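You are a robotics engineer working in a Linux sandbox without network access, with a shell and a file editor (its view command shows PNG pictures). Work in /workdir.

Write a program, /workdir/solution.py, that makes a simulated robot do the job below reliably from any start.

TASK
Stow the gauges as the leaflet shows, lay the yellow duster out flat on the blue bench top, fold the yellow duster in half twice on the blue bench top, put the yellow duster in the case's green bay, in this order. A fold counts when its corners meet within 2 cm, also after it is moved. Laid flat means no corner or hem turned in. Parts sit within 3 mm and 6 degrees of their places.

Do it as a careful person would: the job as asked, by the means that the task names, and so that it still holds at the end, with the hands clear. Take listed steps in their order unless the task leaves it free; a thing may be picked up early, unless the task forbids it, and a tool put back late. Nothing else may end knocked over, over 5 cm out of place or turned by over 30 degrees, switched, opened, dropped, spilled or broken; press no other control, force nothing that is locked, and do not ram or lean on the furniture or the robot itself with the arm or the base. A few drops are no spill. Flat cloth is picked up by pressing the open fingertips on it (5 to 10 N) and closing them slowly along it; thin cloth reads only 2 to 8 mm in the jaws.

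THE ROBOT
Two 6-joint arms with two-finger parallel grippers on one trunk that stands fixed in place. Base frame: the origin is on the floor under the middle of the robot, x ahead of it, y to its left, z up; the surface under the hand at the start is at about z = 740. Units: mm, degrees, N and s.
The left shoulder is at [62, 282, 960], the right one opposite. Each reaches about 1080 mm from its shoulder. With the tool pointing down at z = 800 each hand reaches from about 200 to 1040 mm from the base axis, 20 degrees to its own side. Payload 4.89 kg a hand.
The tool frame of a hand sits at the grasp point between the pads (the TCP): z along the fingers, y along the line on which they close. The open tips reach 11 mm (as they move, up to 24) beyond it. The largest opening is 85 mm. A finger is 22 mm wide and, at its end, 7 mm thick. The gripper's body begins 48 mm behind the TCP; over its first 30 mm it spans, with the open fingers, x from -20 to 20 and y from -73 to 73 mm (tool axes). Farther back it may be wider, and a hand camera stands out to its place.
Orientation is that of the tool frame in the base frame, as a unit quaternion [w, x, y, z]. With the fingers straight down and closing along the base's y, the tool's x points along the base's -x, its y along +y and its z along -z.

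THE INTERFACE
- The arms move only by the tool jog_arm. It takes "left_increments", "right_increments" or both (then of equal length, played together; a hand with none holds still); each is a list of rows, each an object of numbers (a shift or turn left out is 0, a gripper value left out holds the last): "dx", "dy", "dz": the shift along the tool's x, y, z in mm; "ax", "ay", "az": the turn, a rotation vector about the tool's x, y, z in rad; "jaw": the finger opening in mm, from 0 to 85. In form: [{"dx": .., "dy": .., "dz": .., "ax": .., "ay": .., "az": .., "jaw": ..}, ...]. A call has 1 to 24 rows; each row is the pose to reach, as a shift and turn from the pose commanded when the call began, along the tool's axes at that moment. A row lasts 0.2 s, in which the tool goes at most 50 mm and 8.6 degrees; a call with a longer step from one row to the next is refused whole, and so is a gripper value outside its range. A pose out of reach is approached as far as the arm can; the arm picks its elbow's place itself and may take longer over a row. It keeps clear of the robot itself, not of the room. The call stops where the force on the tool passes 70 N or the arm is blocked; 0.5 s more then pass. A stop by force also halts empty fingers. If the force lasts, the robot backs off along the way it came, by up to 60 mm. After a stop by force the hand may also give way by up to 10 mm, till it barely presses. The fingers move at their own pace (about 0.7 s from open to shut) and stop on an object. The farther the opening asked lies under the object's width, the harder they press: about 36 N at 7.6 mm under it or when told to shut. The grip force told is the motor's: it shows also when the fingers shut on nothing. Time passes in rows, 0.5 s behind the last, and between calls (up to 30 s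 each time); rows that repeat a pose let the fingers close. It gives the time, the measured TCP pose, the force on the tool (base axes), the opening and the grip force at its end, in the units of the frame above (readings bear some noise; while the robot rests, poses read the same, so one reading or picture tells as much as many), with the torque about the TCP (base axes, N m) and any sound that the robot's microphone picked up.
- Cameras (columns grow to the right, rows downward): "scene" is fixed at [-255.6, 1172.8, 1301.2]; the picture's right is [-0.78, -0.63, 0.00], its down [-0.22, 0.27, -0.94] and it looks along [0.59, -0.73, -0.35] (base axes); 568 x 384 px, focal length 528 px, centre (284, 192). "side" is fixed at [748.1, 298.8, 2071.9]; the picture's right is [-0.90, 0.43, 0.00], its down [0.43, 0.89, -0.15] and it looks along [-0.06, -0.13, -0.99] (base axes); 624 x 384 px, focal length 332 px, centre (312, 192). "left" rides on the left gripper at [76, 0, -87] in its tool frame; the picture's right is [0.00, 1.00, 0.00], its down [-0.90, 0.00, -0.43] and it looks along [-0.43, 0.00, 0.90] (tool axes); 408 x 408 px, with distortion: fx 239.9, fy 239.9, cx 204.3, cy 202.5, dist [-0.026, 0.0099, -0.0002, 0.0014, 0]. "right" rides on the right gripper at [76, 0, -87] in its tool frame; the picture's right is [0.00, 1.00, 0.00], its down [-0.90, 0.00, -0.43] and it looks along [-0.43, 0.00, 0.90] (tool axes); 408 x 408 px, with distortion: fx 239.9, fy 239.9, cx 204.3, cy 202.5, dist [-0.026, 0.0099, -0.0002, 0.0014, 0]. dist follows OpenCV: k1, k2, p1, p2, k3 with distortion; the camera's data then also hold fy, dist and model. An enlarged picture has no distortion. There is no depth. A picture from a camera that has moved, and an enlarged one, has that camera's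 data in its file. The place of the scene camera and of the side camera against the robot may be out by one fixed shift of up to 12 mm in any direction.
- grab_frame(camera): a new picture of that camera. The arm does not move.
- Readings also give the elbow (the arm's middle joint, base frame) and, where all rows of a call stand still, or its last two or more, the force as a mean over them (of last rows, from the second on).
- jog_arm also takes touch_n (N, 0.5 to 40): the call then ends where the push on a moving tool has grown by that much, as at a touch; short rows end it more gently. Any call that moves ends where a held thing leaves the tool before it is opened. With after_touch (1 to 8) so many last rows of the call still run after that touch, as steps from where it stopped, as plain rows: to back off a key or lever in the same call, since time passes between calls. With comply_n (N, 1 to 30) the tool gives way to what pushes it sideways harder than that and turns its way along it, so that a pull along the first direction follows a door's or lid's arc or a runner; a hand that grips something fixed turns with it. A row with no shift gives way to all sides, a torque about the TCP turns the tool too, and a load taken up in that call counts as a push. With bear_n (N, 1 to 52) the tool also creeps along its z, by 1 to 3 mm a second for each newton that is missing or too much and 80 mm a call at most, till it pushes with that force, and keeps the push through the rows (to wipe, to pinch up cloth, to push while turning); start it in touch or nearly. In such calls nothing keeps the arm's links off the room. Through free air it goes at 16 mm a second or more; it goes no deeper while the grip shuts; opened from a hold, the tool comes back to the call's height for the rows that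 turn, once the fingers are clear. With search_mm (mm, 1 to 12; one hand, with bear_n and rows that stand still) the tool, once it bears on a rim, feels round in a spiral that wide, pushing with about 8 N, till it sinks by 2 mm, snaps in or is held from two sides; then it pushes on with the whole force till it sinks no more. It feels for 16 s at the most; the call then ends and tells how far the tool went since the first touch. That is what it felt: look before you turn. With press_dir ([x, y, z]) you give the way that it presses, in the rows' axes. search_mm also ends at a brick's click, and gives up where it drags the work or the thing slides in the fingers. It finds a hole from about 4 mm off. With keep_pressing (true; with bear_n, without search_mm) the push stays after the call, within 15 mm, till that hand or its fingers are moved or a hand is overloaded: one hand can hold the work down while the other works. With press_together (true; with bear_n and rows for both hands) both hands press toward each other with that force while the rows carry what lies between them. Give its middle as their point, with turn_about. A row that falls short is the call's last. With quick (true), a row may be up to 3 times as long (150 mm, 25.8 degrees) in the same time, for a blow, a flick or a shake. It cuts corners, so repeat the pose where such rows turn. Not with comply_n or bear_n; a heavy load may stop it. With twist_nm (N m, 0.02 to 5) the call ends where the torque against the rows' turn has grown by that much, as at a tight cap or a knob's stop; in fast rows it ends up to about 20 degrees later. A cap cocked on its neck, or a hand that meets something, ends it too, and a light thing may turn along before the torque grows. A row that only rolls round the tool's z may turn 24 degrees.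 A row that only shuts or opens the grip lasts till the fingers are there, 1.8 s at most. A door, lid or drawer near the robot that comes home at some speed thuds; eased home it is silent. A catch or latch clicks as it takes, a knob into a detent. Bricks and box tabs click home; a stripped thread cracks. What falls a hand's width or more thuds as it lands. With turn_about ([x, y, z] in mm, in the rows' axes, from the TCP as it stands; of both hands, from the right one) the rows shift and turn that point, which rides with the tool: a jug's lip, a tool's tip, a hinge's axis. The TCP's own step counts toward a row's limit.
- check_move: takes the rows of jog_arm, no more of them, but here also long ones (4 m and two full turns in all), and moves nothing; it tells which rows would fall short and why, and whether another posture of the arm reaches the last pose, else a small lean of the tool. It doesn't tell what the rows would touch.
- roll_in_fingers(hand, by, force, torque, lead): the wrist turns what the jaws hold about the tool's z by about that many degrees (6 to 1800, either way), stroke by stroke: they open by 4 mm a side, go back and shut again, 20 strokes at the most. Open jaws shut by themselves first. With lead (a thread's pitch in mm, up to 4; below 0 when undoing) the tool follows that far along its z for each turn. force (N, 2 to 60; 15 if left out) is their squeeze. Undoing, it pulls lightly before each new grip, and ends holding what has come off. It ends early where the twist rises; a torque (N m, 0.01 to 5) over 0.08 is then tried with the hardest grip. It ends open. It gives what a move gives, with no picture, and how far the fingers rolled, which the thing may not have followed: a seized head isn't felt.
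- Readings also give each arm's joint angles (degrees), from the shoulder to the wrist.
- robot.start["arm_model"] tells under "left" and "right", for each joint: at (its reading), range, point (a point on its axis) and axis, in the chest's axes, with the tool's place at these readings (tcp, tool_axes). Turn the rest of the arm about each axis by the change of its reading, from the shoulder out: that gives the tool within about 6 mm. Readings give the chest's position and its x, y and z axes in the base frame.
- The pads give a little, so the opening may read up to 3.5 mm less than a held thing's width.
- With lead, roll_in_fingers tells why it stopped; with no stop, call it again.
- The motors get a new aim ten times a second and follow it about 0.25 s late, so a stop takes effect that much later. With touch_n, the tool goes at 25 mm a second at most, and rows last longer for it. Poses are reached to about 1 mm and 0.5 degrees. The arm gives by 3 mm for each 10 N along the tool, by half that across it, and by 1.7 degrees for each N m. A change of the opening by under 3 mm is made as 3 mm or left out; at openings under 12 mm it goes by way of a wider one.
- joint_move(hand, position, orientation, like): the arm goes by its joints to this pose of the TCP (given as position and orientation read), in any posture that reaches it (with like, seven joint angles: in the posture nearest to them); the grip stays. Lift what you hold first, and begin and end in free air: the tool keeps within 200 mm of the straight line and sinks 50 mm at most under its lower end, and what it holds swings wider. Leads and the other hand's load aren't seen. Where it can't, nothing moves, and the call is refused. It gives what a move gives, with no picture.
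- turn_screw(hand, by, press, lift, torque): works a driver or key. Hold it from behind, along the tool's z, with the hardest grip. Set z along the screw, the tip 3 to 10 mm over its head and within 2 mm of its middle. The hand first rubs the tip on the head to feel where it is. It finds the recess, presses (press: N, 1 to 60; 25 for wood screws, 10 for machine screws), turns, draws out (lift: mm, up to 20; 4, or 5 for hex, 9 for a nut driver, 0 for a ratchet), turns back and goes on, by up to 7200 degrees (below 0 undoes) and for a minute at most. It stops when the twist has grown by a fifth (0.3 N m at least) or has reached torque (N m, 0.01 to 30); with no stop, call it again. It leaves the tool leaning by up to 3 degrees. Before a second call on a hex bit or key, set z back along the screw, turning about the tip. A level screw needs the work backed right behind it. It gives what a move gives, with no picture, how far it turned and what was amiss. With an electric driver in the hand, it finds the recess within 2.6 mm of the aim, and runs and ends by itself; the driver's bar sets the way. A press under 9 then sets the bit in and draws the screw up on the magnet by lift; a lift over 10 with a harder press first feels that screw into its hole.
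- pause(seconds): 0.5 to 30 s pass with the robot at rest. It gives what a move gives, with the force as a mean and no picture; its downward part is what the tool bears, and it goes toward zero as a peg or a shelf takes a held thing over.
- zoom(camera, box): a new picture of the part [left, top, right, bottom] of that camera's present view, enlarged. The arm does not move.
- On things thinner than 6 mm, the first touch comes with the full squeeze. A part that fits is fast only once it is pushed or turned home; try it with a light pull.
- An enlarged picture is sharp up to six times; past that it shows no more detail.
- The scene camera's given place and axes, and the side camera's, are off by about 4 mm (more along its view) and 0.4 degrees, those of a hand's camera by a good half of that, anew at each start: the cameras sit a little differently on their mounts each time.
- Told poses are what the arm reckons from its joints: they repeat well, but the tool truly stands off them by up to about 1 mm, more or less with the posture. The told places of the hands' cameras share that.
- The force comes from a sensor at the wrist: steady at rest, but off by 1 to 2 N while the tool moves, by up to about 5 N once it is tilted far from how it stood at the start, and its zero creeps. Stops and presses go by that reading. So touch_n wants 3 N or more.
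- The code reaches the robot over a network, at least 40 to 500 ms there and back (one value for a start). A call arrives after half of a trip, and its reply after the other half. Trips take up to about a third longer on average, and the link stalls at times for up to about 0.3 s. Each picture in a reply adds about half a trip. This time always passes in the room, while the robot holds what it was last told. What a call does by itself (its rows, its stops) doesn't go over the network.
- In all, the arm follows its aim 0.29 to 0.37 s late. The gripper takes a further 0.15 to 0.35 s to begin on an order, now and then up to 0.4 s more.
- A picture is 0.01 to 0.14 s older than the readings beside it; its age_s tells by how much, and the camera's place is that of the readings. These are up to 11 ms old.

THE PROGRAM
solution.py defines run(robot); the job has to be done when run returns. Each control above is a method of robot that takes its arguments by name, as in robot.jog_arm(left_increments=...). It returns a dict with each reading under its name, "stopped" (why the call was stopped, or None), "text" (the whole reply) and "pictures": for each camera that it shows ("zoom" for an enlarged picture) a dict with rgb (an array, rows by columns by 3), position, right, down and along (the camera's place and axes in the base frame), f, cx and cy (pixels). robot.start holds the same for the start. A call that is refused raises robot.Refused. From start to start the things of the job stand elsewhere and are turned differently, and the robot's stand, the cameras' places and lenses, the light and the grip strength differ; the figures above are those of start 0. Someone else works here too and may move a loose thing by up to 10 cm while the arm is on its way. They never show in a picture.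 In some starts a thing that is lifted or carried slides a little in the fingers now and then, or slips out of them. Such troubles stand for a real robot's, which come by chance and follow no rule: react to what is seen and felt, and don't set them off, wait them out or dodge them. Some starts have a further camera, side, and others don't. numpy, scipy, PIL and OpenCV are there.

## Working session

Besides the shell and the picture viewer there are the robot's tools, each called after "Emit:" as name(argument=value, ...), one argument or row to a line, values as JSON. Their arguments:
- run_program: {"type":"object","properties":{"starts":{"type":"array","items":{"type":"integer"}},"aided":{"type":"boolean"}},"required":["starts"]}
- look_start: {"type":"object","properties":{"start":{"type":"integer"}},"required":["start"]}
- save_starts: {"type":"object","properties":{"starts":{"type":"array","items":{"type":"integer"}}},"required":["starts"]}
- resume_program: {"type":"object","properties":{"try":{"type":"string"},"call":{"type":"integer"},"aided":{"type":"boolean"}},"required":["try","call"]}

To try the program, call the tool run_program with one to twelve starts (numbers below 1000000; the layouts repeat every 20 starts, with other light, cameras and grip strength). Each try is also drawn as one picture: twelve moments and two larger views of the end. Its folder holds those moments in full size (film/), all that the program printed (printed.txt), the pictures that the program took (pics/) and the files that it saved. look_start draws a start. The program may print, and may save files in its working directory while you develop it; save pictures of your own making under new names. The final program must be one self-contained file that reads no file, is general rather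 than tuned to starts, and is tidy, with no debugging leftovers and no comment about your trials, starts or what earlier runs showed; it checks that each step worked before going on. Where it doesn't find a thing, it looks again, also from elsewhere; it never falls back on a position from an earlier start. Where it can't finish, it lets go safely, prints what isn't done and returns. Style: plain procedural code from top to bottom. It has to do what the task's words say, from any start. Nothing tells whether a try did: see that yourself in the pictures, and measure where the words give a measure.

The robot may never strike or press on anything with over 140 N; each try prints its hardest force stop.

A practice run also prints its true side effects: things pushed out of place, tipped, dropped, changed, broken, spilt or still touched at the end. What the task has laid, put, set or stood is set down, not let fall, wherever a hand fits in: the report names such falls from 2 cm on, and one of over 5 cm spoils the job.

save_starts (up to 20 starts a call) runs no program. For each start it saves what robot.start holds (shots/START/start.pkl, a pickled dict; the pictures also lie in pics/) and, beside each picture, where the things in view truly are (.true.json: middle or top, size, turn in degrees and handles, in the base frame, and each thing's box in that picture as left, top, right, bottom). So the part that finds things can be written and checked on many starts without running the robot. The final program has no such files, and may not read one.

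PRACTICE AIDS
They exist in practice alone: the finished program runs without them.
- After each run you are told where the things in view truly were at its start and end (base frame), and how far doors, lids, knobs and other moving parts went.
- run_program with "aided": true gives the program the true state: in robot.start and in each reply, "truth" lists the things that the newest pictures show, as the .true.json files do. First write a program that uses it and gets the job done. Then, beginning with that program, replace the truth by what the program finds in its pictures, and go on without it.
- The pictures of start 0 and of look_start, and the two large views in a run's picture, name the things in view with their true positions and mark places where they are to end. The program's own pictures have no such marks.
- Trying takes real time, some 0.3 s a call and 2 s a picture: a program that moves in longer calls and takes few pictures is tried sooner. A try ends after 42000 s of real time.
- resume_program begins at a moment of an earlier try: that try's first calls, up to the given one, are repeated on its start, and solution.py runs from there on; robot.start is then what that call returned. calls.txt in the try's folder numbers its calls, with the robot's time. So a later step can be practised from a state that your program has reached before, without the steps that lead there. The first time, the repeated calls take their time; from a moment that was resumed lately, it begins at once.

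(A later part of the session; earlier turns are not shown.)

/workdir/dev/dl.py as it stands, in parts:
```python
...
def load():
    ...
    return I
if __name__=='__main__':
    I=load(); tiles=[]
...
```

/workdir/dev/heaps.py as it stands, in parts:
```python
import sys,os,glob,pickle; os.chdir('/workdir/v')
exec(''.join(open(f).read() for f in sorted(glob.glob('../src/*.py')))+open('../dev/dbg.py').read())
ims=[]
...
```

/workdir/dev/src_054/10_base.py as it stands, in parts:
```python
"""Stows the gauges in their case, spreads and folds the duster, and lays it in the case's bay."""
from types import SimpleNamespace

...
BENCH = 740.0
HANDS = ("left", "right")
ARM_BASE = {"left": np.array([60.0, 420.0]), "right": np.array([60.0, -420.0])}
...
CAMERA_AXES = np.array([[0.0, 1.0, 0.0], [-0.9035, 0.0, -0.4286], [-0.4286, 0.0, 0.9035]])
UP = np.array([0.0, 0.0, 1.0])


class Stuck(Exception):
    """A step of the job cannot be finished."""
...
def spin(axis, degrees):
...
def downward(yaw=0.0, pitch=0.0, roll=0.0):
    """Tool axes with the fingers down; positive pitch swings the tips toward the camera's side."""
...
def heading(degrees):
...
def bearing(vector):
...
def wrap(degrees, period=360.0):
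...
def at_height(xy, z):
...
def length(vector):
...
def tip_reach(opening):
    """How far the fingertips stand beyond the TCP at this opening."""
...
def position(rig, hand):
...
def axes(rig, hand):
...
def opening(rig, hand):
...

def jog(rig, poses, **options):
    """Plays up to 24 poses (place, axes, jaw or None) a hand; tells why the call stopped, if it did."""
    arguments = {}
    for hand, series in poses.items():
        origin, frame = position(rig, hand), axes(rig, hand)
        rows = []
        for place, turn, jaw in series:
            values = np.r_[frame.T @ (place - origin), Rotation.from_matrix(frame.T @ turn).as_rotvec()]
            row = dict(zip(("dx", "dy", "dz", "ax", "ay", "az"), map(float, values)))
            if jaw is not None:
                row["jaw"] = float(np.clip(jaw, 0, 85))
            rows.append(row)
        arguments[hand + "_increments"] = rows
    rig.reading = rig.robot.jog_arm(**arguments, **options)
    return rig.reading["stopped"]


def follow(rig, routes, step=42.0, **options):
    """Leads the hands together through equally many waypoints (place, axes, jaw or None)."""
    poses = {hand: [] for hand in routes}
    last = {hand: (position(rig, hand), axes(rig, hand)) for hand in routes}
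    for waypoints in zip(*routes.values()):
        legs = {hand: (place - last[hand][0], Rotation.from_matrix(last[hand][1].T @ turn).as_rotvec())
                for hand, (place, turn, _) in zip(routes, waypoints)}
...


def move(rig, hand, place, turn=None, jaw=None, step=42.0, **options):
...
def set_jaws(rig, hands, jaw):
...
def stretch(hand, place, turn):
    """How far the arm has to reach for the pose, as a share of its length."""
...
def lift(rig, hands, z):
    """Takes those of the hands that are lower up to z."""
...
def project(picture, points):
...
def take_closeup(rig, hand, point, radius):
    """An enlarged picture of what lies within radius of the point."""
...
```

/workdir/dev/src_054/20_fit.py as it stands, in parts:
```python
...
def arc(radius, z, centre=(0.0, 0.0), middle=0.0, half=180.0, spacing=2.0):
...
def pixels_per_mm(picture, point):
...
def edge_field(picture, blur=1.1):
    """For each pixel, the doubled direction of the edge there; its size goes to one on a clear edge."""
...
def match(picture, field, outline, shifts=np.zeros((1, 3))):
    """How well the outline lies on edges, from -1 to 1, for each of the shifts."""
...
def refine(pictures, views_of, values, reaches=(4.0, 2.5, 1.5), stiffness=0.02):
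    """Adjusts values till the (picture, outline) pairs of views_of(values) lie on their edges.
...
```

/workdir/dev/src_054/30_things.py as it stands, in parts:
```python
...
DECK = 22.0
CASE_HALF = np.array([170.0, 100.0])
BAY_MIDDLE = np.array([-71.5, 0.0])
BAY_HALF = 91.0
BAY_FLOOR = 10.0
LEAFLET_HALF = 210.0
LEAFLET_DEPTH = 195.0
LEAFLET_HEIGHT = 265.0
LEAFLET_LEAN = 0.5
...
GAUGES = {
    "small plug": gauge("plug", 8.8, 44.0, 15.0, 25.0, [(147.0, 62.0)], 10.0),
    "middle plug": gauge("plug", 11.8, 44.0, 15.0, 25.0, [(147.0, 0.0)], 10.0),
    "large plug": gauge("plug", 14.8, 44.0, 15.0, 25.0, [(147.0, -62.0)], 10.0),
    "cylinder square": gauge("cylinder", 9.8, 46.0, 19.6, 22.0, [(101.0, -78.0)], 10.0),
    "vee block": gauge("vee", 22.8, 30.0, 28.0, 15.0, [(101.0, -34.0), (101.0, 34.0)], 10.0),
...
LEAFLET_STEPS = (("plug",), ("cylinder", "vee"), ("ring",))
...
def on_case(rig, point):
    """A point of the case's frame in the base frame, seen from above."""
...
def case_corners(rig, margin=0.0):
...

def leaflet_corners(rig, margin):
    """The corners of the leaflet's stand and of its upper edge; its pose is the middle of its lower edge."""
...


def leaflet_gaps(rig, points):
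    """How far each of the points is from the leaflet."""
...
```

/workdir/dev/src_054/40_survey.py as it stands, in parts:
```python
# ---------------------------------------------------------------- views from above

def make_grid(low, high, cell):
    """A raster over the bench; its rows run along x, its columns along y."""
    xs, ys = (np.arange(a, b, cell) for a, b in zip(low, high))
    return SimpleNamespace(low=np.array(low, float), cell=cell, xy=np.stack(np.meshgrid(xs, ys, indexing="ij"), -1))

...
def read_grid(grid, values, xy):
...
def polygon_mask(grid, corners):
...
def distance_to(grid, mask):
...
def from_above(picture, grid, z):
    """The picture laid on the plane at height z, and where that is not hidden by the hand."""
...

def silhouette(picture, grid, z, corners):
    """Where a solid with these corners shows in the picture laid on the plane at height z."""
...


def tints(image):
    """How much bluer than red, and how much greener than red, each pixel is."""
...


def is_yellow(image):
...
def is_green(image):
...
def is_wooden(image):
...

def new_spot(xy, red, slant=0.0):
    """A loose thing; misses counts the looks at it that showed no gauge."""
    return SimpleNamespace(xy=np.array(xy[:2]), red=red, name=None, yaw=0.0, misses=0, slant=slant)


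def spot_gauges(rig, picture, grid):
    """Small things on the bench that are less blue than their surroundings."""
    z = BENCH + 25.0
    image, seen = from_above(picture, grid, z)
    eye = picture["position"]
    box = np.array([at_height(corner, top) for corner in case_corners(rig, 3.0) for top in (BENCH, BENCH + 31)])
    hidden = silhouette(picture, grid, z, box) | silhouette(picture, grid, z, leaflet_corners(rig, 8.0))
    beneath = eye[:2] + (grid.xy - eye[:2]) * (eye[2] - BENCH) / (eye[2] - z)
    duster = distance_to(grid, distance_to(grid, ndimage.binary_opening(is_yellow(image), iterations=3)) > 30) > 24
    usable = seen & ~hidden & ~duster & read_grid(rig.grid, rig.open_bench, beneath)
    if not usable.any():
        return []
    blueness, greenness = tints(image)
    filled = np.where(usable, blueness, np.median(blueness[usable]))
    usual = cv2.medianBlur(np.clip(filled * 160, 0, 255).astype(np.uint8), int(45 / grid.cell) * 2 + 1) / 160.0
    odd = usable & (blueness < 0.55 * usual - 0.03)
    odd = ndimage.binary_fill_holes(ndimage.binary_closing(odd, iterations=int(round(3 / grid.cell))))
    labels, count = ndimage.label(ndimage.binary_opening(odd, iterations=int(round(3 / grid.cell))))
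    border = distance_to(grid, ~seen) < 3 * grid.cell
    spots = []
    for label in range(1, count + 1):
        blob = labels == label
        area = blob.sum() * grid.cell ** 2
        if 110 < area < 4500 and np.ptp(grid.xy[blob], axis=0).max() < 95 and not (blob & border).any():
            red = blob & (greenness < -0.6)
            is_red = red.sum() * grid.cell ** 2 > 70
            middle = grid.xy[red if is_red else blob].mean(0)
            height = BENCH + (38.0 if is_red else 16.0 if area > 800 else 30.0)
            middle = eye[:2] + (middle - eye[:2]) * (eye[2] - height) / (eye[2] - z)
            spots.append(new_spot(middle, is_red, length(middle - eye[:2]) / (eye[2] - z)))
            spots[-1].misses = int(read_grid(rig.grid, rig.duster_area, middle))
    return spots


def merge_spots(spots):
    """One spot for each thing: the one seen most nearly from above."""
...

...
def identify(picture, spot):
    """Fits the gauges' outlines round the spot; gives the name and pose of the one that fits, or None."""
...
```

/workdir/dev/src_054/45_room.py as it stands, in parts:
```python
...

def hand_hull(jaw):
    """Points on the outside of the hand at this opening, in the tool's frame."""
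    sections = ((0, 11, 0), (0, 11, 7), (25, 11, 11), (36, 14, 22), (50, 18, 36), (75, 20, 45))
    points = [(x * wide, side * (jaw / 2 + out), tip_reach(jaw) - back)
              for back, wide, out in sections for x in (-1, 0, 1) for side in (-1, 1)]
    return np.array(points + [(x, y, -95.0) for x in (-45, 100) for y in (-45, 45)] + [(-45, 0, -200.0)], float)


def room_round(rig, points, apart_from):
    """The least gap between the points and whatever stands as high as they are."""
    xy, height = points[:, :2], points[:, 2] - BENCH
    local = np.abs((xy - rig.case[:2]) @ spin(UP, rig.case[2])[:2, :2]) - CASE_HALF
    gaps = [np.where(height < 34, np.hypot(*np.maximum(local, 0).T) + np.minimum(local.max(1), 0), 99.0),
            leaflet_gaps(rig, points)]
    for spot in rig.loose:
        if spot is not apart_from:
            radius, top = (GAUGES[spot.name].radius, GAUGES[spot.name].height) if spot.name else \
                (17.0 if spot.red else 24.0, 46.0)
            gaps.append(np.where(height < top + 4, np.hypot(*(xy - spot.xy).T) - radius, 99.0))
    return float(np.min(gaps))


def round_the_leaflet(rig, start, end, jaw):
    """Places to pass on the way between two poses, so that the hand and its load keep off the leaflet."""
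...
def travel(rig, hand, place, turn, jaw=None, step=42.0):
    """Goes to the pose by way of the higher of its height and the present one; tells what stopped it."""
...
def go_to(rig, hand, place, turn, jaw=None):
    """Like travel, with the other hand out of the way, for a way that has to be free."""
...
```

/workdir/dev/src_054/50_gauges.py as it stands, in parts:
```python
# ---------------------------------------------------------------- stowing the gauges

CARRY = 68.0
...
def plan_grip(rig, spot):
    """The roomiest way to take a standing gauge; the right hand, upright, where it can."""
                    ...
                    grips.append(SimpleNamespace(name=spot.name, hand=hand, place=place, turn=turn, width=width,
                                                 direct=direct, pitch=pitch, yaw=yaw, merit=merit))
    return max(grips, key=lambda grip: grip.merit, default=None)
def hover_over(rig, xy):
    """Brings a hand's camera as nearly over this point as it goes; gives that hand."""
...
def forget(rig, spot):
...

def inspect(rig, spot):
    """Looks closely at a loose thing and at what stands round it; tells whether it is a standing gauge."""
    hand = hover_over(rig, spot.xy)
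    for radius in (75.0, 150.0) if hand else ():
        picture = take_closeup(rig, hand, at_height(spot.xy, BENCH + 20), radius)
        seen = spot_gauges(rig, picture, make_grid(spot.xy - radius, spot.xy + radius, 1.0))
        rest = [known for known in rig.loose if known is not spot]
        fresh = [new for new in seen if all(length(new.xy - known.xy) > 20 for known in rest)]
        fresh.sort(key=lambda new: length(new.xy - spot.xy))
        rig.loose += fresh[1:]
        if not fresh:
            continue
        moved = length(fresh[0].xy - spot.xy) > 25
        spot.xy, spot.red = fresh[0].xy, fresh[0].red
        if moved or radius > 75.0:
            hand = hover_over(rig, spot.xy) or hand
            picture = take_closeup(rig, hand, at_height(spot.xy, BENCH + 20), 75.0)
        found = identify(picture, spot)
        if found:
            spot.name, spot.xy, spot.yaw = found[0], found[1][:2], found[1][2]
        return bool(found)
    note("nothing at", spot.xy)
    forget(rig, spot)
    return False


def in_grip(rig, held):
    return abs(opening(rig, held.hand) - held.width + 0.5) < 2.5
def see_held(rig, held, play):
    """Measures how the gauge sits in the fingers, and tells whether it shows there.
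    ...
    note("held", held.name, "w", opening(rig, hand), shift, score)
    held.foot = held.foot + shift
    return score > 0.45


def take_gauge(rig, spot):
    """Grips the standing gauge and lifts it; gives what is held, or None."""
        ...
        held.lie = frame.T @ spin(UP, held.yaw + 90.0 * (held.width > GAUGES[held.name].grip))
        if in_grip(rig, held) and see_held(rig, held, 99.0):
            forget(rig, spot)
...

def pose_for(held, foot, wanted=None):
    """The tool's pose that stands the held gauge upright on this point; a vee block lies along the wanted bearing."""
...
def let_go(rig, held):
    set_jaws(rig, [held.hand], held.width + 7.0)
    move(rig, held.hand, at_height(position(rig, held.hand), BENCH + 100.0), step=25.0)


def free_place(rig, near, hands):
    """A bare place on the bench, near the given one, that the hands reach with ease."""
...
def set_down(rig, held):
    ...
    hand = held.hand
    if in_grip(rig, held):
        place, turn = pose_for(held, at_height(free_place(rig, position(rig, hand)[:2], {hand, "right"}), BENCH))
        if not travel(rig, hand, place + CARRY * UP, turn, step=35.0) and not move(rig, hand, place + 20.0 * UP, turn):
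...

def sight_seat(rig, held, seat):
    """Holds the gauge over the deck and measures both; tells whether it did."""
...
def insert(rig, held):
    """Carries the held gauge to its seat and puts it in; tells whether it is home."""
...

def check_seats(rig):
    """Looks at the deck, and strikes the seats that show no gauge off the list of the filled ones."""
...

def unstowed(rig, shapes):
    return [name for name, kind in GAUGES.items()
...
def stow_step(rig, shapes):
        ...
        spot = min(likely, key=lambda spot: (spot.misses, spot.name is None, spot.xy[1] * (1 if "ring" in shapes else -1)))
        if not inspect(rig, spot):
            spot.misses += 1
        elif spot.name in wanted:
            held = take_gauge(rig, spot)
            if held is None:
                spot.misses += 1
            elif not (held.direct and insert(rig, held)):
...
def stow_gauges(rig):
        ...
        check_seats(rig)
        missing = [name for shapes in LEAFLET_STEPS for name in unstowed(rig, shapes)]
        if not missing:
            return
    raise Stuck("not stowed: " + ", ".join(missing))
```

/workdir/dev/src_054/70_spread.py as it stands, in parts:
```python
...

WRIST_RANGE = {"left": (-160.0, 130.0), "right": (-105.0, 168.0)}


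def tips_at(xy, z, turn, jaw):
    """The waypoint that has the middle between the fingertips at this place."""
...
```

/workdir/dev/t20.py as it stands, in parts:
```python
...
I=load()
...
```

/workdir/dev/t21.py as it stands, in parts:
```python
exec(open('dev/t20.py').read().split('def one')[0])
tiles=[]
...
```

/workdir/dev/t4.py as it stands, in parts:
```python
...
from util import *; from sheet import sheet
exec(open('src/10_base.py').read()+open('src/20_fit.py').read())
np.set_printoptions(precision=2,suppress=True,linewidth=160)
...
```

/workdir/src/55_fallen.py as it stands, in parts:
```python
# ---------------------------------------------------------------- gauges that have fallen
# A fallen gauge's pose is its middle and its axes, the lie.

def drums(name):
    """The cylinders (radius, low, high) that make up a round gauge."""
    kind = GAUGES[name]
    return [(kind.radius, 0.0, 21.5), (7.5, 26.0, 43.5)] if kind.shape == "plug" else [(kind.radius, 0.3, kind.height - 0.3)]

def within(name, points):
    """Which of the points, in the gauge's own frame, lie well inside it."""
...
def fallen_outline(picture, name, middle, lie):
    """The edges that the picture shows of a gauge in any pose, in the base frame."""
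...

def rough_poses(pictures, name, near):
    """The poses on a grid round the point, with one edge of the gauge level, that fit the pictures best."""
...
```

View /workdir/v/a.png

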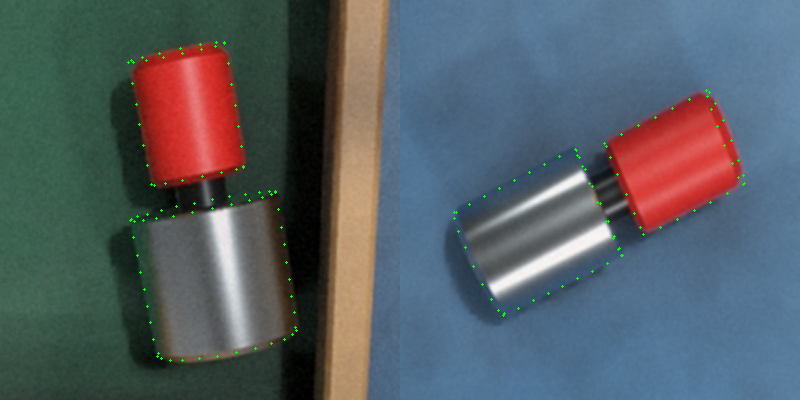

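```bash
cd /workdir && cat > dev/t22.py <<'EOF'
exec(open('dev/t20.py').read().split('def one')[0])
def is_foreign(image):
    blueness, greenness = tints(image)
    return (greenness < -0.65) & (blueness-greenness>-0.25) | (np.abs(blueness) < 0.28) & (np.abs(greenness)<0.16)
tiles=[]
for k in (0,3,5,7,9,11,15,18,20,22,23,25,28,30,33,35,36,37,1,13,21):
    it=I[k]; p=it['views'][1]; m=is_foreign(p['rgb'])
    im=p['rgb'].copy(); im[m]=(im[m]*0.4+np.array([255,0,255])*0.6).astype(np.uint8)
    im=cv2.resize(im,(190,190),interpolation=cv2.INTER_AREA); cv2.putText(im,str(k),(3,15),0,.55,(255,255,0),2); tiles.append(im)
    b,g=tints(p['rgb']); w=b<-0.35
    if w.mean()>.2: print(k,'wood',np.percentile(b[w],[10,50,90]).round(2),np.percentile(g[w],[10,50,90]).round(2),end=' | ')
cv2.imwrite('v/a.png',np.vstack([np.hstack(tiles[i:i+7]) for i in range(0,len(tiles),7)])[...,::-1])
EOF
python3 dev/t22.py
```

```text
0 wood [-0.76 -0.66 -0.59] [-0.33 -0.28 -0.27] | 3 wood [-0.74 -0.63 -0.53] [-0.33 -0.28 -0.26] | 5 wood [-0.62 -0.51 -0.42] [-0.26 -0.22 -0.19] | 7 wood [-0.67 -0.55 -0.43] [-0.29 -0.24 -0.21] | 9 wood [-0.72 -0.63 -0.51] [-0.31 -0.27 -0.25] | 11 wood [-0.79 -0.63 -0.51] [-0.34 -0.28 -0.25] | 15 wood [-0.61 -0.53 -0.44] [-0.25 -0.22 -0.2 ] | 18 wood [-0.6  -0.5  -0.42] [-0.25 -0.22 -0.19] | 20 wood [-0.66 -0.52 -0.43] [-0.27 -0.23 -0.19] | 22 wood [-0.61 -0.53 -0.43] [-0.25 -0.22 -0.19] | 23 wood [-0.58 -0.51 -0.44] [-0.24 -0.22 -0.2 ] | 25 wood [-1.   -0.53 -0.45] [-0.96 -0.22 -0.2 ] | 28 wood [-0.72 -0.6  -0.49] [-0.31 -0.26 -0.23] | 30 wood [-0.71 -0.6  -0.47] [-0.31 -0.26 -0.23] | 35 wood [-0.46 -0.41 -0.36] [-0.16 -0.14 -0.12] | 36 wood [-0.48 -0.41 -0.36] [-0.17 -0.14 -0.12] | 
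```

View /workdir/v/a.png

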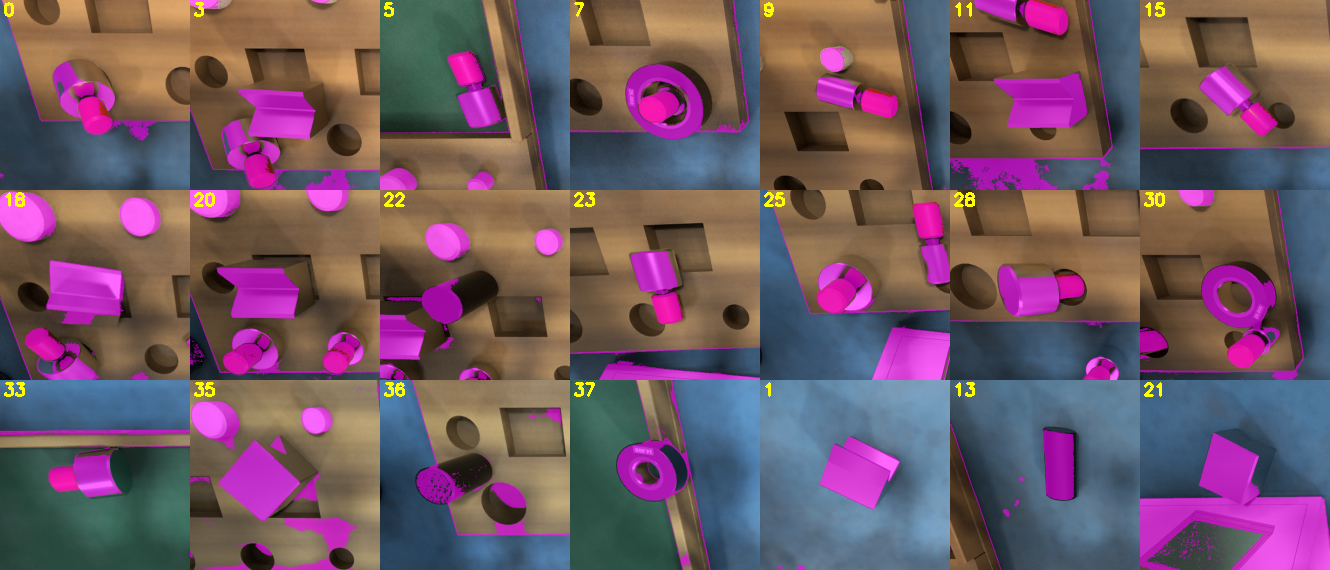

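```bash
cd /workdir && grep -rh -A6 "check_move" runs/034*/solution.py | head -14; head -c 700 runs/034*/log.txt; grep -h -m3 -i "fall short\|falls short\|would" runs/0{2,3}*/{log,printed}.txt 2>/dev/null | cut -c1-400 | head -5
```

```text
    r=rig.robot.check_move(**{hand+'_increments':[dict(zip(("dx","dy","dz","ax","ay","az"),map(float,v)))]})
    return r['text'][:130].replace('\n',' ')
def tipto(tip,R,w): return (np.array(tip,float)-R[:,2]*tip_reach(w),R,w)
def pinchc(rig,hand,xy,out,span=52.,force=20.,keep=0.,layers=2,rate=4):
    out=unit(out); turn=downward(wrap(bearing(out)-90,180))
    def P(z): return at_height(xy,BENCH+z+tip_reach(span))
    follow(rig,{hand:[(P(80),turn,span),(P(18),turn,span)]},30)
[12 656s] right -1 45 0 12.0 11.0 10.0 11.0 13.0 30.0
[18 656s] right -1 55 0 ok ok ok ok ok 35.0
[24 656s] right -1 45 30 53.0 10.0 4.0 ok ok ok
[32 670s] right 1 45 0 13.0 11.0 10.0 10.0 12.0 33.0
[38 670s] right 1 55 0 ok ok ok ok ok 37.0
[44 670s] right 1 45 30 53.0 10.0 ok ok ok ok
[54 691s] left -1 45 0 13.0 11.0 10.0 11.0 13.0 56.0
[60 691s] left -1 55 0 ok ok ok ok ok 48.0
[66 691s] left -1 45 -30 ok ok ok 8.0 53.0 101.0
[74 705s] left 1 45 0 13.0 11.0 10.0 10.0 12.0 58.0
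[80 705s] left 1 55 0 ok ok ok ok ok 49.0
[86 705s] left 1 45 -30 ok ok 4.0 11.0 54.0 101.0
[23 567s] 35 130 left hand would fall short: row 1 (row 1: the arm would meet the robot's body; short by 142.0 mm and 133.0 degrees; no clear posture reaches the last pose from here; it does with the tool turned by [0
[24 567s] 35 190 left hand would fall short: row 1 (row 1: the arm would meet the robot's body; short by 124.0 mm and 135.0 degrees; no clear posture reaches the last pose from here; it does with the tool turned by [-
[25 567s] 35 250 left hand would fall short: row 1 (row 1: the arm would meet the robot's body; short by 119.0 mm and 136.0 degrees; no clear posture reaches the last pose from here; it does with the tool turned by [0
[4 570s] right 0 45 -1 right hand would fall short: row 1 (row 1: the arm would meet the other arm; short by 20.0 mm and 3.0 degrees; no clear posture re
[5 570s] right 0 45 1 right hand would fall short: row 1 (row 1: the arm would meet the other arm; short by 14.0 mm and 2.0 degrees; no clear posture re
```

```bash
cd /workdir && grep -h -n "'ok'" runs/034*/solution.py | cut -c1-250; grep -h "hand" runs/03[2-8]*/log.txt runs/026*/log.txt | grep -v "would fall short: row" | grep -i -E "reach|fall" | cut -c1-200 | head -4
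```

```text
1133:                    out.append('ok' if 'every' in t else m.group(1) if m else '?')
```

```bash
cd /workdir && python3 - <<'EOF'
def sub(path,a,b,new):
    s=open(path).read(); i=s.index(a); j=s.index(b,i) if b else len(s)
    open(path,'w').write(s[:i]+new+s[j:])
def rep(path,old,new):
    s=open(path).read(); assert s.count(old)==1,(path,old,s.count(old)); open(path,'w').write(s.replace(old,new))

rep('src/30_things.py','BAY_FLOOR = 10.0\n','BAY_FLOOR = 10.0\nBAY_WALL = 31.0\nPEG_TOP = 35.0\n')
rep('src/30_things.py','def leaflet_corners','''def on_deck(rig):
    """The place, radius and height of each stowed gauge and each bare peg."""
    return [(on_case(rig, seat), kind.radius, kind.foot + kind.height) if seat in rig.filled
            else (on_case(rig, seat), kind.radius - 10.0, PEG_TOP)
            for kind in GAUGES.values() for seat in kind.seats if seat in rig.filled or kind.shape == "ring"]


def case_gaps(rig, xy):
    """How far each of the points lies outside the case, inside the bay, and beyond the deck's near edge."""
    local = (xy - rig.case[:2]) @ spin(UP, rig.case[2])[:2, :2]
    return (np.abs(local) - CASE_HALF).max(-1), BAY_HALF - np.abs(local - BAY_MIDDLE).max(-1), local[..., 0] - 20.0


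def leaflet_corners''')

sub('src/40_survey.py','def new_spot','def merge_spots','''def new_spot(xy, red, slant=0.0):
    """A loose thing; misses counts the attempts at it that came to nothing."""
    return SimpleNamespace(xy=np.array(xy[:2]), red=red, name=None, yaw=0.0, stands=False, misses=0, slant=slant)


def odd_patches(rig, picture, grid):
    """Where the picture shows something that is neither bench, case, leaflet, duster nor stowed gauge,
    where that is red, and where the picture reaches; all on the plane at SPOT_LEVEL."""
    image, seen = from_above(picture, grid, SPOT_LEVEL)
    eye = picture["position"]
    box = np.array([at_height(corner, BENCH + top) for corner in case_corners(rig, 3.0) for top in (0.0, BAY_WALL)])
    case, known = silhouette(picture, grid, box), silhouette(picture, grid, leaflet_corners(rig, 8.0))
    for xy, radius, top in on_deck(rig):
        known |= silhouette(picture, grid, np.vstack([arc(radius + 3.0, BENCH + z, xy)[:, :3] for z in (DECK, top)]))
    known |= distance_to(grid, distance_to(grid, ndimage.binary_opening(is_yellow(image), iterations=3)) > 30) > 24
    beneath = eye[:2] + (grid.xy - eye[:2]) * (eye[2] - BENCH) / (eye[2] - SPOT_LEVEL)
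    usable = seen & ~known & read_grid(rig.grid, rig.open_bench, beneath)
    blueness, greenness = tints(image)
    bare, wooden = usable & ~case, case & seen & is_wooden(image)
    filled = np.where(bare, blueness, np.median(blueness[bare]) if bare.any() else 0.6)
    usual = cv2.medianBlur(np.clip(filled * 160, 0, 255).astype(np.uint8), int(45 / grid.cell) * 2 + 1) / 160.0
    if wooden.any():
        wooden = blueness < max(np.median(blueness[wooden]) + 0.3, -0.25)
    red = usable & (greenness < -0.6)
    odd = red | usable & (blueness < 0.55 * usual - 0.03) & ~(case & ndimage.binary_dilation(wooden | is_green(image), iterations=2))
    odd = ndimage.binary_closing(ndimage.binary_opening(odd), iterations=int(round(3 / grid.cell)))
    return ndimage.binary_opening(ndimage.binary_fill_holes(odd), iterations=int(round(3 / grid.cell))), red, seen


def spot_gauges(rig, picture, grid):
    """The small loose things that the picture shows on the bench or on the case."""
    odd, red, seen = odd_patches(rig, picture, grid)
    eye = picture["position"]
    labels, count = ndimage.label(odd)
    border = distance_to(grid, ~seen) < 3 * grid.cell
    spots = []
    for label in range(1, count + 1):
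        blob = labels == label
        area = blob.sum() * grid.cell ** 2
        if 110 < area < 4500 and np.ptp(grid.xy[blob], axis=0).max() < 95 and not (blob & border).any():
            is_red = (blob & red).sum() * grid.cell ** 2 > 70
            middle = grid.xy[blob & red if is_red else blob].mean(0)
            height = BENCH + (38.0 if is_red else 16.0 if area > 800 else 30.0)
            middle = eye[:2] + (middle - eye[:2]) * (eye[2] - height) / (eye[2] - SPOT_LEVEL)
            spots.append(new_spot(middle, is_red, length(middle - eye[:2]) / (eye[2] - SPOT_LEVEL)))
            spots[-1].misses = int(read_grid(rig.grid, rig.duster_area, middle))
    return spots


''')
sub('src/40_survey.py','def silhouette','def tints','''def on_spot_level(picture, points):
    """Where the points show in the picture when that is laid on the plane at SPOT_LEVEL."""
    eye = picture["position"]
    return eye[:2] + (points[:, :2] - eye[:2]) * (eye[2] - SPOT_LEVEL) / np.maximum(eye[2] - points[:, 2:], 10.0)


def silhouette(picture, grid, corners):
    return polygon_mask(grid, on_spot_level(picture, corners))


''')
rep('src/40_survey.py','views from above\n\ndef make_grid','views from above\n\nSPOT_LEVEL = BENCH + 25.0\n\n\ndef make_grid')

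sub('src/45_room.py','def hand_hull','def round_the_leaflet','''def hand_hull(jaw):
    """Points on the outside of the hand at this opening, in the tool's frame."""
    sections = ((0, 11, 0), (0, 11, 7), (12, 11, 0), (12, 11, 8), (25, 11, 11), (36, 14, 22), (50, 18, 36), (75, 20, 45))
    points = [(x * wide, side * (jaw / 2 + out), tip_reach(jaw) - back)
              for back, wide, out in sections for x in (-1, 0, 1) for side in (-1, 1)]
    return np.array(points + [(x, y, -95.0) for x in (-45, 60, 100) for y in (-45, 0, 45)] + [(-45, 0, -200.0)], float)


def room_round(rig, points, apart_from=None):
    """The least gap between the points and whatever stands as high as they are."""
    xy, height = points[:, :2], points[:, 2] - BENCH
    outside, in_bay, on_top = case_gaps(rig, xy)
    obstacles = [(-99.0, 0.0), (outside, BAY_FLOOR), (np.maximum(outside, in_bay), DECK),
                 (np.max([outside, in_bay, on_top], axis=0), BAY_WALL + 2.0)]
    posts = [(spot.xy, GAUGES[spot.name].radius, GAUGES[spot.name].height) if spot.stands
             else (spot.xy, 17.0 if spot.red else 24.0, 46.0) for spot in rig.loose if spot is not apart_from]
    obstacles += [(np.hypot(*(xy - middle).T) - radius, top + 3.0) for middle, radius, top in posts + on_deck(rig)]
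    return float(np.min([np.where(height < top + 0.8, gap, 99.0) for gap, top in obstacles] + [leaflet_gaps(rig, points)]))


''')

g='src/50_gauges.py'
sub(g,'def inspect','def in_grip','''def inspect(rig, spot):
    """Looks closely at a loose thing and at what lies round it; tells whether it is there."""
    hand = hover_over(rig, spot.xy)
    for radius in (75.0, 150.0) if hand else ():
        picture = take_closeup(rig, hand, at_height(spot.xy, BENCH + 20), radius)
        seen = spot_gauges(rig, picture, make_grid(spot.xy - radius, spot.xy + radius, 1.0))
        rest = [known for known in rig.loose if known is not spot]
        fresh = [new for new in seen if all(length(new.xy - known.xy) > 20 for known in rest)]
        fresh.sort(key=lambda new: length(new.xy - spot.xy))
        rig.loose += fresh[1:]
        if not fresh:
            continue
        moved = length(fresh[0].xy - spot.xy) > 25
        spot.xy, spot.red = fresh[0].xy, fresh[0].red
        if moved or radius > 75.0:
            hand = hover_over(rig, spot.xy) or hand
            picture = take_closeup(rig, hand, at_height(spot.xy, BENCH + 20), 75.0)
        found = case_gaps(rig, spot.xy)[0] > 0 and identify(picture, spot)
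        spot.stands = bool(found)
        if found:
            spot.name, spot.xy, spot.yaw = found[0], found[1][:2], found[1][2]
        return True
    note("nothing at", spot.xy)
    return False


''')
rep(g,'''    held.foot = held.foot + shift
    return score > 0.45
''','''    if score > 0.45:
        held.foot = held.foot + shift
    return score > 0.45
''')
rep(g,'if in_grip(rig, held) and see_held(rig, held, 99.0):','if in_grip(rig, held):\n            held.direct &= see_held(rig, held, 99.0)')
sub(g,'def free_place','def sight_seat','''def free_pose(rig, held):
    """The tool's pose that puts the held gauge on a bare place of the bench, within easy reach."""
    grid, hand = rig.grid, held.hand
    gap = distance_to(grid, ~rig.bench | rig.duster_area | polygon_mask(grid, case_corners(rig))
                      | polygon_mask(grid, leaflet_corners(rig, 0.0)[:, :2]))
    for spot in rig.loose:
        gap = np.minimum(gap, np.linalg.norm(grid.xy - spot.xy, axis=2) - 24.0)
    reach = {each: np.linalg.norm(grid.xy - ARM_BASE[each], axis=2) for each in HANDS}
    beyond = np.abs(reach[hand] - 580.0) - 100.0 if held.fallen else np.maximum(reach[hand], reach["right"]) - 850.0
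    merit = np.minimum(gap, 70.0) - np.maximum(beyond, 0.0) - 0.03 * np.linalg.norm(grid.xy - position(rig, hand)[:2], axis=2)
    places = grid.xy[::6, ::6].reshape(-1, 2)[np.argsort(-merit[::6, ::6].ravel())[:200]]
    poses = [pose_for(held, at_height(xy, BENCH)) for xy in places]
    return max(poses, key=lambda pose: min(room_round(rig, pose[0] + hand_hull(held.width + 7.0) @ pose[1].T), 12.0))


def set_down(rig, held):
    """Puts the held gauge down on a free place; notes where it is, also if it fell on the way."""
    hand = held.hand
    if in_grip(rig, held):
        place, turn = free_pose(rig, held)
        if not travel(rig, hand, place + CARRY * UP, turn, step=35.0):
            move(rig, hand, place + 20.0 * UP, turn)
    foot = position(rig, hand) + axes(rig, hand) @ held.foot
    if in_grip(rig, held):
        move(rig, hand, position(rig, hand) - (foot[2] - BENCH + 10.0) * UP, step=2.5, touch_n=4.0)
    note("set down" if in_grip(rig, held) else "LOST", held.name, foot, position(rig, hand)[2], opening(rig, hand), rig.reading["stopped"])
    rig.loose.append(new_spot(foot, GAUGES[held.name].shape == "plug"))
    rig.loose[-1].name = held.name
    let_go(rig, held)


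''')
rep(g,'direct=direct, pitch=pitch, yaw=yaw, merit=merit))','direct=direct, fallen=False, pitch=pitch, yaw=yaw, merit=merit))')
rep(g,'''    move(rig, held.hand, at_height(position(rig, held.hand), BENCH + 100.0), step=25.0)''','''    lift(rig, [held.hand], BENCH + 100.0)''')
s=open(g).read(); i=s.index('def check_seats'); tail=s[i:]; open(g,'w').write(s[:i].rstrip('\n')+'\n\n\n')
tail=tail.replace('''        if not inspect(rig, spot):
            spot.misses += 1
''','''        if not inspect(rig, spot):
            forget(rig, spot)
        elif not spot.stands:
            spot.misses += 1
            rescue(rig, spot)
''')
open('src/58_stow.py','w').write('# ---------------------------------------------------------------- following the leaflet\n\n'+tail)
rep(g,'---- stowing the gauges','---- handling standing gauges')

f='src/55_fallen.py'
sub(f,'def rough_poses',None,'''def oddness(rig, pictures, points):
    """For each of the points, how much of what the pictures show round it is a loose thing, from 0 to 1."""
    grid = make_grid(points[:, :2].min(0) - 60.0, points[:, :2].max(0) + 60.0, 1.0)
    maps = [cv2.GaussianBlur(odd_patches(rig, picture, grid)[0].astype(np.float32), (0, 0), 6.0) for picture in pictures]
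    return np.mean([read_grid(grid, odd, on_spot_level(picture, points)) for picture, odd in zip(pictures, maps)], axis=0)


def rough_poses(pictures, name, near, shifts, priors):
    """The poses, with one edge of the gauge level and its middle shifted from near, that fit the pictures best."""
    fields = [edge_field(picture, 0.9 * pixels_per_mm(picture, near)) for picture in pictures]
    planes = [np.linalg.svd([near - picture["position"]])[2][1:] for picture in pictures]
    cells = [np.unique(np.round(shifts @ plane.T / 2), axis=0, return_inverse=True) for plane in planes]
    found = []
    for axis in np.eye(3)[:1 + (GAUGES[name].shape == "vee")]:
        for tilt in np.arange(0.0, 181.0, 15.0):
            for yaw in np.arange(0.0, 360.0, 15.0) if tilt % 180 or axis[1] else [0.0]:
                lie = spin(UP, yaw) @ spin(axis, tilt)
                scores = priors + np.mean([
                    match(picture, field, fallen_outline(picture, name, near, lie), 2 * steps @ plane)[index.ravel()]
                    for picture, field, plane, (steps, index) in zip(pictures, fields, planes, cells)], axis=0)
                found.append((scores.max(), near + shifts[scores.argmax()], lie))
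    return [pose[1:] for pose in sorted(found, key=lambda pose: -pose[0])[:14]]


def fit_fallen(rig, pictures, names, xy):
    """The score, name, middle and lie of the gauge that fits the pictures best round the point."""
    near, steps = at_height(xy, BENCH + 28.0), np.arange(-24.0, 24.1, 1.5)
    shifts = np.stack(np.meshgrid(steps, steps, steps), -1).reshape(-1, 3)
    priors = 0.3 * oddness(rig, pictures, near + shifts)
    shifts, priors = shifts[priors >= 0.4 * priors.max()], priors[priors >= 0.4 * priors.max()]
    fields = [edge_field(picture, 1.3) for picture in pictures]
    fits = []
    for name in names:
        for middle, lie in rough_poses(pictures, name, near, shifts, priors):
            for reaches in ((10.0, 6.0), (4.0, 2.0)):
                outlines = [fallen_outline(picture, name, middle, lie) for picture in pictures]

                def views_of(values):
                    turn = spin(values[3:], 1.0)
                    return [(picture, np.hstack([(outline[:, :3] - middle) @ turn.T + middle + values[:3],
                                                 outline[:, 3:] @ turn.T])) for picture, outline in zip(pictures, outlines)]

                values, _ = refine(pictures, views_of, np.zeros(6), reaches)
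                middle, lie = middle + values[:3], spin(values[3:], 1.0) @ lie
            score = np.mean([match(picture, field, fallen_outline(picture, name, middle, lie))[0]
                             for picture, field in zip(pictures, fields)])
            fits.append((float(score), name, middle, lie))
    return max(fits, key=lambda fit: fit[0])


def ways_to_grip(name, lie):
    """For each way to grip the fallen gauge: the level line along which the jaws close, the width there,
    the grip's place along the gauge's axis from its middle, and half its height when it lies."""
    kind = GAUGES[name]
    if kind.shape == "vee":
        return [(lie[:, k], width, -2.0, half) for k, width, half in ((0, 36.0, 14.0), (1, 28.0, 18.0)) if abs(lie[2, k]) < 0.5]
    lines = [np.cross(lie[:, 2], UP)] if abs(lie[2, 2]) < 0.98 else [at_height(heading(way), 0.0) for way in range(0, 180, 15)]
    places = {"plug": ((15.0, 13.0), (2 * kind.radius, -11.0)), "ring": ((kind.grip, 0.0),),
              "cylinder": ((kind.grip, -11.0), (kind.grip, 0.0), (kind.grip, 11.0))}[kind.shape]
    return [(across, width, along, kind.radius) for across in lines for width, along in places]


def plan_rescues(rig, spot, middle, lie):
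    """The grips that take a fallen gauge and put it on the bench, the best first.

    The hand swings about the line of its jaws in between: to stand the gauge up where it can, else to lay it."""
    name, kind = spot.name, GAUGES[spot.name]
    rests = ((0.0, 0), (90.0, 1), (-90.0, 1), (180.0, 0 if kind.shape in ("ring", "cylinder") else 2))
    grips = []
    for (across, width, along, half), side, pitch, depth in product(
            ways_to_grip(name, lie), (-90.0, 90.0), np.arange(-45.0, 46.0, 15.0), (9.0, 4.5, 1.0, -2.0)):
        yaw = wrap(bearing(across) + side)
        turn, hull = downward(yaw, pitch), hand_hull(width + 10.0)
        place = middle + along * lie[:, 2] + (depth - tip_reach(width)) * turn[:, 2]
        shut = place + hand_hull(width + 1.0) @ turn.T + np.arange(0.0, 40.0, 5.0)[:, None, None] * UP
        room = room_round(rig, place + hull @ turn.T, spot)
        if room < -4.0 or within(name, (shut - middle) @ lie + kind.height / 2 * UP).any():
            continue
        tilt = np.degrees(np.arctan2(lie[:2, 2] @ heading(yaw), lie[2, 2]))
        for (rest, turns_left), hand in product(rests, HANDS):
            last = pitch + wrap(rest - tilt)
            foot = turn.T @ (middle - place) - downward(0.0, last)[2] * (half if turns_left == 1 else kind.height / 2)
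            if abs(last) < 52 and ((hull - foot) @ downward(0.0, last)[2]).min() > 2.0 \\
                    and WRIST_RANGE[hand][0] < yaw < WRIST_RANGE[hand][1] and stretch(hand, place + RESCUE_LIFT * UP, turn) < 0.965:
                merit = 3 * min(room, 4.0) + min(room, 12.0) - 22 * turns_left + 5 * (hand == "right") + depth / 2 \\
                    - (abs(pitch) + abs(last) + max(-pitch, 0.0)) / 20 - abs(yaw) / 60
                grips.append(SimpleNamespace(name=name, hand=hand, place=place, turn=turn, width=width, yaw=yaw, pitch=last,
                                             foot=foot, lie=downward(0.0, last).T, fallen=True, merit=merit))
    return sorted(grips, key=lambda grip: -grip.merit)


def rescue(rig, spot):
    """Measures from four sides how a gauge lies that does not stand on the bench, and takes it to a free place."""
    pictures = []
    for offset in ((60.0, 0.0), (30.0, 110.0), (-70.0, 0.0), (30.0, -110.0)):
        hand = hover_over(rig, spot.xy + offset)
        if hand:
            pictures.append(take_closeup(rig, hand, at_height(spot.xy, SPOT_LEVEL), 62.0))
    names = [name for name in unstowed(rig) if name == spot.name or (GAUGES[name].shape == "plug") == spot.red]
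    if not names or len(pictures) < 2:
        return
    score, name, middle, lie = fit_fallen(rig, pictures, names, spot.xy)
    note("fallen", name, score, middle, lie[:, 2])
    show("fallen", pictures[1], fallen_outline(pictures[1], name, middle, lie))
    if score < 0.42:
        return
    spot.name, spot.xy = name, middle[:2]
    held = next((grip for grip in plan_rescues(rig, spot, middle, lie)[:40] if reaches(rig, grip.hand, grip.place, grip.turn)), None)
    note("rescue", held and (held.hand, held.yaw, float(np.degrees(np.arccos(-held.turn[2, 2]))), held.pitch, held.width, held.merit))
    if held and close_on(rig, held, RESCUE_LIFT):
        forget(rig, spot)
        follow(rig, {held.hand: [(held.place + RESCUE_LIFT * UP, turn, None) for turn in (held.turn, downward(held.yaw))]}, 25.0)
        set_down(rig, held)


''')
rep(f,'the lie.\n\ndef drums','the lie.\n\nRESCUE_LIFT = 90.0\n\n\ndef drums')
sub(g,'def take_gauge','def pose_for','''def close_on(rig, held, height):
    """Comes down on the gauge from this far above and grips it; goes back up unless it then has it."""
    hand, above = held.hand, held.place + height * UP
    go_to(rig, hand, above, held.turn, held.width + 10.0)
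    move(rig, hand, held.place, held.turn, step=5.0, touch_n=4.0)
    if position(rig, hand)[2] < held.place[2] + 3.0:
        set_jaws(rig, [hand], held.width - 9.0)
        if in_grip(rig, held):
            return True
    note("GRIP FAILED", opening(rig, hand), position(rig, hand) - held.place, rig.reading["stopped"])
    set_jaws(rig, [hand], held.width + 10.0)
    move(rig, hand, above, held.turn)
    return False


def take_gauge(rig, spot):
    """Grips the standing gauge and lifts it; gives what is held, or None."""
    held = plan_grip(rig, spot)
    note("grip", spot.name, held and (held.hand, held.yaw, held.pitch, held.width, held.merit))
    if held is None or not close_on(rig, held, 54.0 - GAUGES[spot.name].tips):
        return None
    origin, frame = position(rig, held.hand), axes(rig, held.hand)
    held.foot = frame.T @ (at_height(spot.xy, BENCH) - origin) * [1, 0, 1]
    held.lie = frame.T @ spin(UP, held.yaw + 90.0 * (held.width > GAUGES[held.name].grip))
    held.direct &= see_held(rig, held, 99.0)
    forget(rig, spot)
    move(rig, held.hand, origin + CARRY * UP, held.turn, step=25.0)
    return held


''')
b='src/10_base.py'
rep(b,'from types import','from itertools import product\nfrom types import')
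rep(b,'UP = np.array([0.0, 0.0, 1.0])\n','WRIST_RANGE = {"left": (-160.0, 130.0), "right": (-105.0, 168.0)}\nUP = np.array([0.0, 0.0, 1.0])\n')
rep('src/70_spread.py','WRIST_RANGE = {"left": (-160.0, 130.0), "right": (-105.0, 168.0)}\n\n\n','')
sub(b,'def jog(','def follow','''def rows_for(rig, hand, poses):
    """The poses (place, axes, jaw or None) as rows for the arm."""
    origin, frame = position(rig, hand), axes(rig, hand)
    rows = []
    for place, turn, jaw in poses:
        values = np.r_[frame.T @ (place - origin), Rotation.from_matrix(frame.T @ turn).as_rotvec()]
        rows.append(dict(zip(("dx", "dy", "dz", "ax", "ay", "az"), map(float, values))))
        if jaw is not None:
            rows[-1]["jaw"] = float(np.clip(jaw, 0, 85))
    return rows


def jog(rig, poses, **options):
    """Plays up to 24 poses a hand; tells why the call stopped, if it did."""
    rows = {hand + "_increments": rows_for(rig, hand, series) for hand, series in poses.items()}
    rig.reading = rig.robot.jog_arm(**rows, **options)
    return rig.reading["stopped"]


def reaches(rig, hand, place, turn):
    reply = rig.robot.check_move(**{hand + "_increments": rows_for(rig, hand, [(place, turn, None)])})
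    note("check", reply["text"][:90])
    return "would fall short" not in reply["text"]


''')
t='src/58_stow.py'
rep(t,'def unstowed(rig, shapes):','def unstowed(rig, shapes=sum(LEAFLET_STEPS, ())):')
rep(t,'''        missing = [name for shapes in LEAFLET_STEPS for name in unstowed(rig, shapes)]
        if not missing:
            return
    raise Stuck("not stowed: " + ", ".join(missing))''','''        if not unstowed(rig):
            return
    raise Stuck("not stowed: " + ", ".join(unstowed(rig)))''')
EOF
cat > dev/t20.py <<'EOF'
import sys,time,os; os.environ['OMP_NUM_THREADS']='1'; os.environ['OPENBLAS_NUM_THREADS']='1'
sys.path.insert(0,'dev'); import glob
exec(''.join(open(f).read() for f in sorted(glob.glob('src/*.py'))))
def note(*a): pass
def show(*a): pass
cv2.setNumThreads(1)
from dl import load
from multiprocessing import Pool
I=load()
def rig_of(it):
    g=make_grid((200.,-800.),(1300.,800.),2.5)
    return SimpleNamespace(grid=g,bench=it['bench'],open_bench=distance_to(g,~it['bench'])>6,duster_area=it['duster'],case=it['case'],leaflet=it['leaflet'],filled=it['filled'],loose=[],front=it['front'])
def one(k):
    it=I[k]; t0=time.time(); red='plug' in it['name']; rig=rig_of(it); t=it['truth']
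    names=[n for n in unstowed(rig) if ('plug' in n)==red] if 'all' in sys.argv else [it['name']]
    S=spot_gauges(rig,it['views'][0],make_grid(it['aim']-62,it['aim']+62,1.))
    S.sort(key=lambda s:length(s.xy-t['centre'][:2]))
    W=spot_gauges(rig,it['first'][0],make_grid(it['drop']-150,it['drop']+150,1.))
    W=[w for w in W if case_gaps(rig,w.xy)[0]<0 and all(length(w.xy-x['centre'][:2])>25 for x in [t]+[j['truth'] for j in I if j['start']==it['start']])]
    spot=S[0] if S else new_spot(it['aim'],red); d0=length(spot.xy-t['centre'][:2])
    s,name,m,lie=fit_fallen(rig,it['views'],names,spot.xy)
    err=length(m-t['centre']); tilt=np.degrees(np.arccos(lie[2,2]))
    p=it['views'][1]; im=p['rgb'].copy()
    for u,v in project(p,fallen_outline(p,name,m,lie)[:,:3]): cv2.circle(im,(int(u+.5),int(v+.5)),2,(0,255,0),-1)
    im=cv2.resize(im,(190,190),interpolation=cv2.INTER_AREA); cv2.putText(im,str(k),(3,15),0,.55,(255,255,0),2)
    dt=abs(tilt-t['tilt']); 
    if 'ring' in name or 'cyl' in name: dt=min(dt,abs(180-tilt-t['tilt']))
    spot.name=name; G=plan_rescues(rig,spot,m,lie); g=G[0] if G else None
    return f"{k} {it['name'][:8]} spot{d0:.0f}{'' if S else 'NONE'}{' RED?' if spot.red!=red else ''}{' +%d'%len(W) if W else ''} {s:.2f} e{err:.1f} t{dt:.0f} {time.time()-t0:.0f}s "+(f"{g.hand[0]}{g.yaw:.0f}/{np.degrees(np.arccos(-g.turn[2,2])):.0f}>{g.pitch:.0f} w{g.width:.0f} m{g.merit:.0f}" if g else 'NOGRIP')+(' BAD '+name if err>3.5 or dt>10 or name!=it['name'] else ''),im
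if __name__=='__main__':
    R=Pool(os.cpu_count()).map(one,range(len(I)),1)
    for i in range(0,len(R),2): print(' | '.join(r[0] for r in R[i:i+2]))
    tiles=[r[1] for r in R if 'BAD' in r[0]]
    if tiles:
        while len(tiles)%6: tiles.append(tiles[0]*0)
        cv2.imwrite('v/a.png',np.vstack([np.hstack(tiles[i:i+6]) for i in range(0,len(tiles),6)])[...,::-1])
EOF
time python3 dev/t20.py all
```

```text
0 large pl spot10 0.71 e1.7 t0 14s r44/15>-32 w15 m30 | 1 vee bloc spot1 0.76 e0.7 t0 40s r151/45>-45 w36 m24
2 cylinder spot1 0.80 e0.8 t1 27s r-74/45>-46 w20 m24 | 3 vee bloc spot5 0.71 e1.1 t1 27s r-3/0>0 w36 m33
4 middle r spot1 0.88 e0.9 t1 20s r0/0>0 w40 m31 | 5 middle p spot12 0.64 e1.2 t2 11s r11/45>47 w15 m-3
6 large pl spot2 0.64 e0.8 t1 7s r0/0>-0 w15 m33 | 7 large ri spot3 0.83 e1.0 t1 35s r0/0>-0 w46 m31
8 middle r spot2 0.77 e1.3 t1 23s r0/15>-14 w40 m29 | 9 small pl spot14 0.57 e2.1 t0 14s l72/45>-45 w15 m17
10 large pl spot2 0.64 e1.9 t1 14s r0/0>-0 w15 m33 | 11 vee bloc spot5 0.69 e1.5 t0 32s r0/0>-0 w36 m33
12 vee bloc spot2 0.62 e1.5 t0 35s r1/0>0 w36 m11 | 13 cylinder spot2 0.82 e1.9 t1 29s r-11/45>-46 w20 m25
14 small pl spot13 0.46 e3.5 t11 13s r17/30>49 w15 m24 BAD small plug | 15 middle p spot12 0.54 e0.9 t2 13s r37/0>-2 w15 m11
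16 large pl spot9 0.70 e1.0 t2 12s r0/30>24 w15 m29 | 17 vee bloc spot1 0.80 e1.0 t0 28s r-7/0>0 w28 m33
18 vee bloc spot5 0.31 e12.9 t31 26s r-15/0>14 w34 m2 BAD small ring | 19 small pl spot12 0.57 e1.7 t0 3s r115/45>-45 w15 m22
20 vee bloc spot1 0.70 e1.6 t1 23s r-1/0>-0 w36 m33 | 21 vee bloc spot1 0.70 e2.1 t1 24s r151/45>-44 w28 m0
22 cylinder spot2 0.82 e1.6 t0 19s r0/0>-0 w20 m33 | 23 middle p spot11 0.53 e1.2 t1 11s r4/0>3 w15 m11
24 small pl spot15 0.62 e2.7 t0 9s r5/45>44 w15 m21 | 25 large pl spot3 0.71 e1.8 t1 9s r0/0>-7 w15 m33
26 vee bloc spot3 0.69 e2.3 t0 19s l111/45>-45 w28 m20 | 27 vee bloc spot1 0.68 e1.6 t0 25s r-1/45>45 w36 m24
28 large pl spot13 RED? 0.71 e1.8 t1 11s r79/30>-23 w30 m8 | 29 small pl spot4 0.65 e2.0 t1 8s r0/0>0 w15 m33
30 middle r spot4 0.80 e1.1 t0 25s r0/0>0 w40 m31 | 31 small ri spot1 0.80 e1.3 t0 21s r0/0>0 w34 m31
32 middle p spot2NONE 0.52 e3.1 t1 12s r16/45>46 w15 m22 | 33 large pl spot11 0.56 e2.3 t2 10s r-83/45>-43 w15 m1
34 small pl spot11 0.53 e2.6 t2 9s r52/0>2 w18 m6 | 35 vee bloc spot1 0.74 e1.9 t0 25s r41/45>45 w36 m19
36 cylinder spot2 0.83 e2.4 t1 16s r0/0>0 w20 m33 | 37 small ri spot2 0.84 e2.9 t1 19s r0/0>-0 w34 m31
real	6m8.811s
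user	11m16.045s
sys	0m10.717s
```

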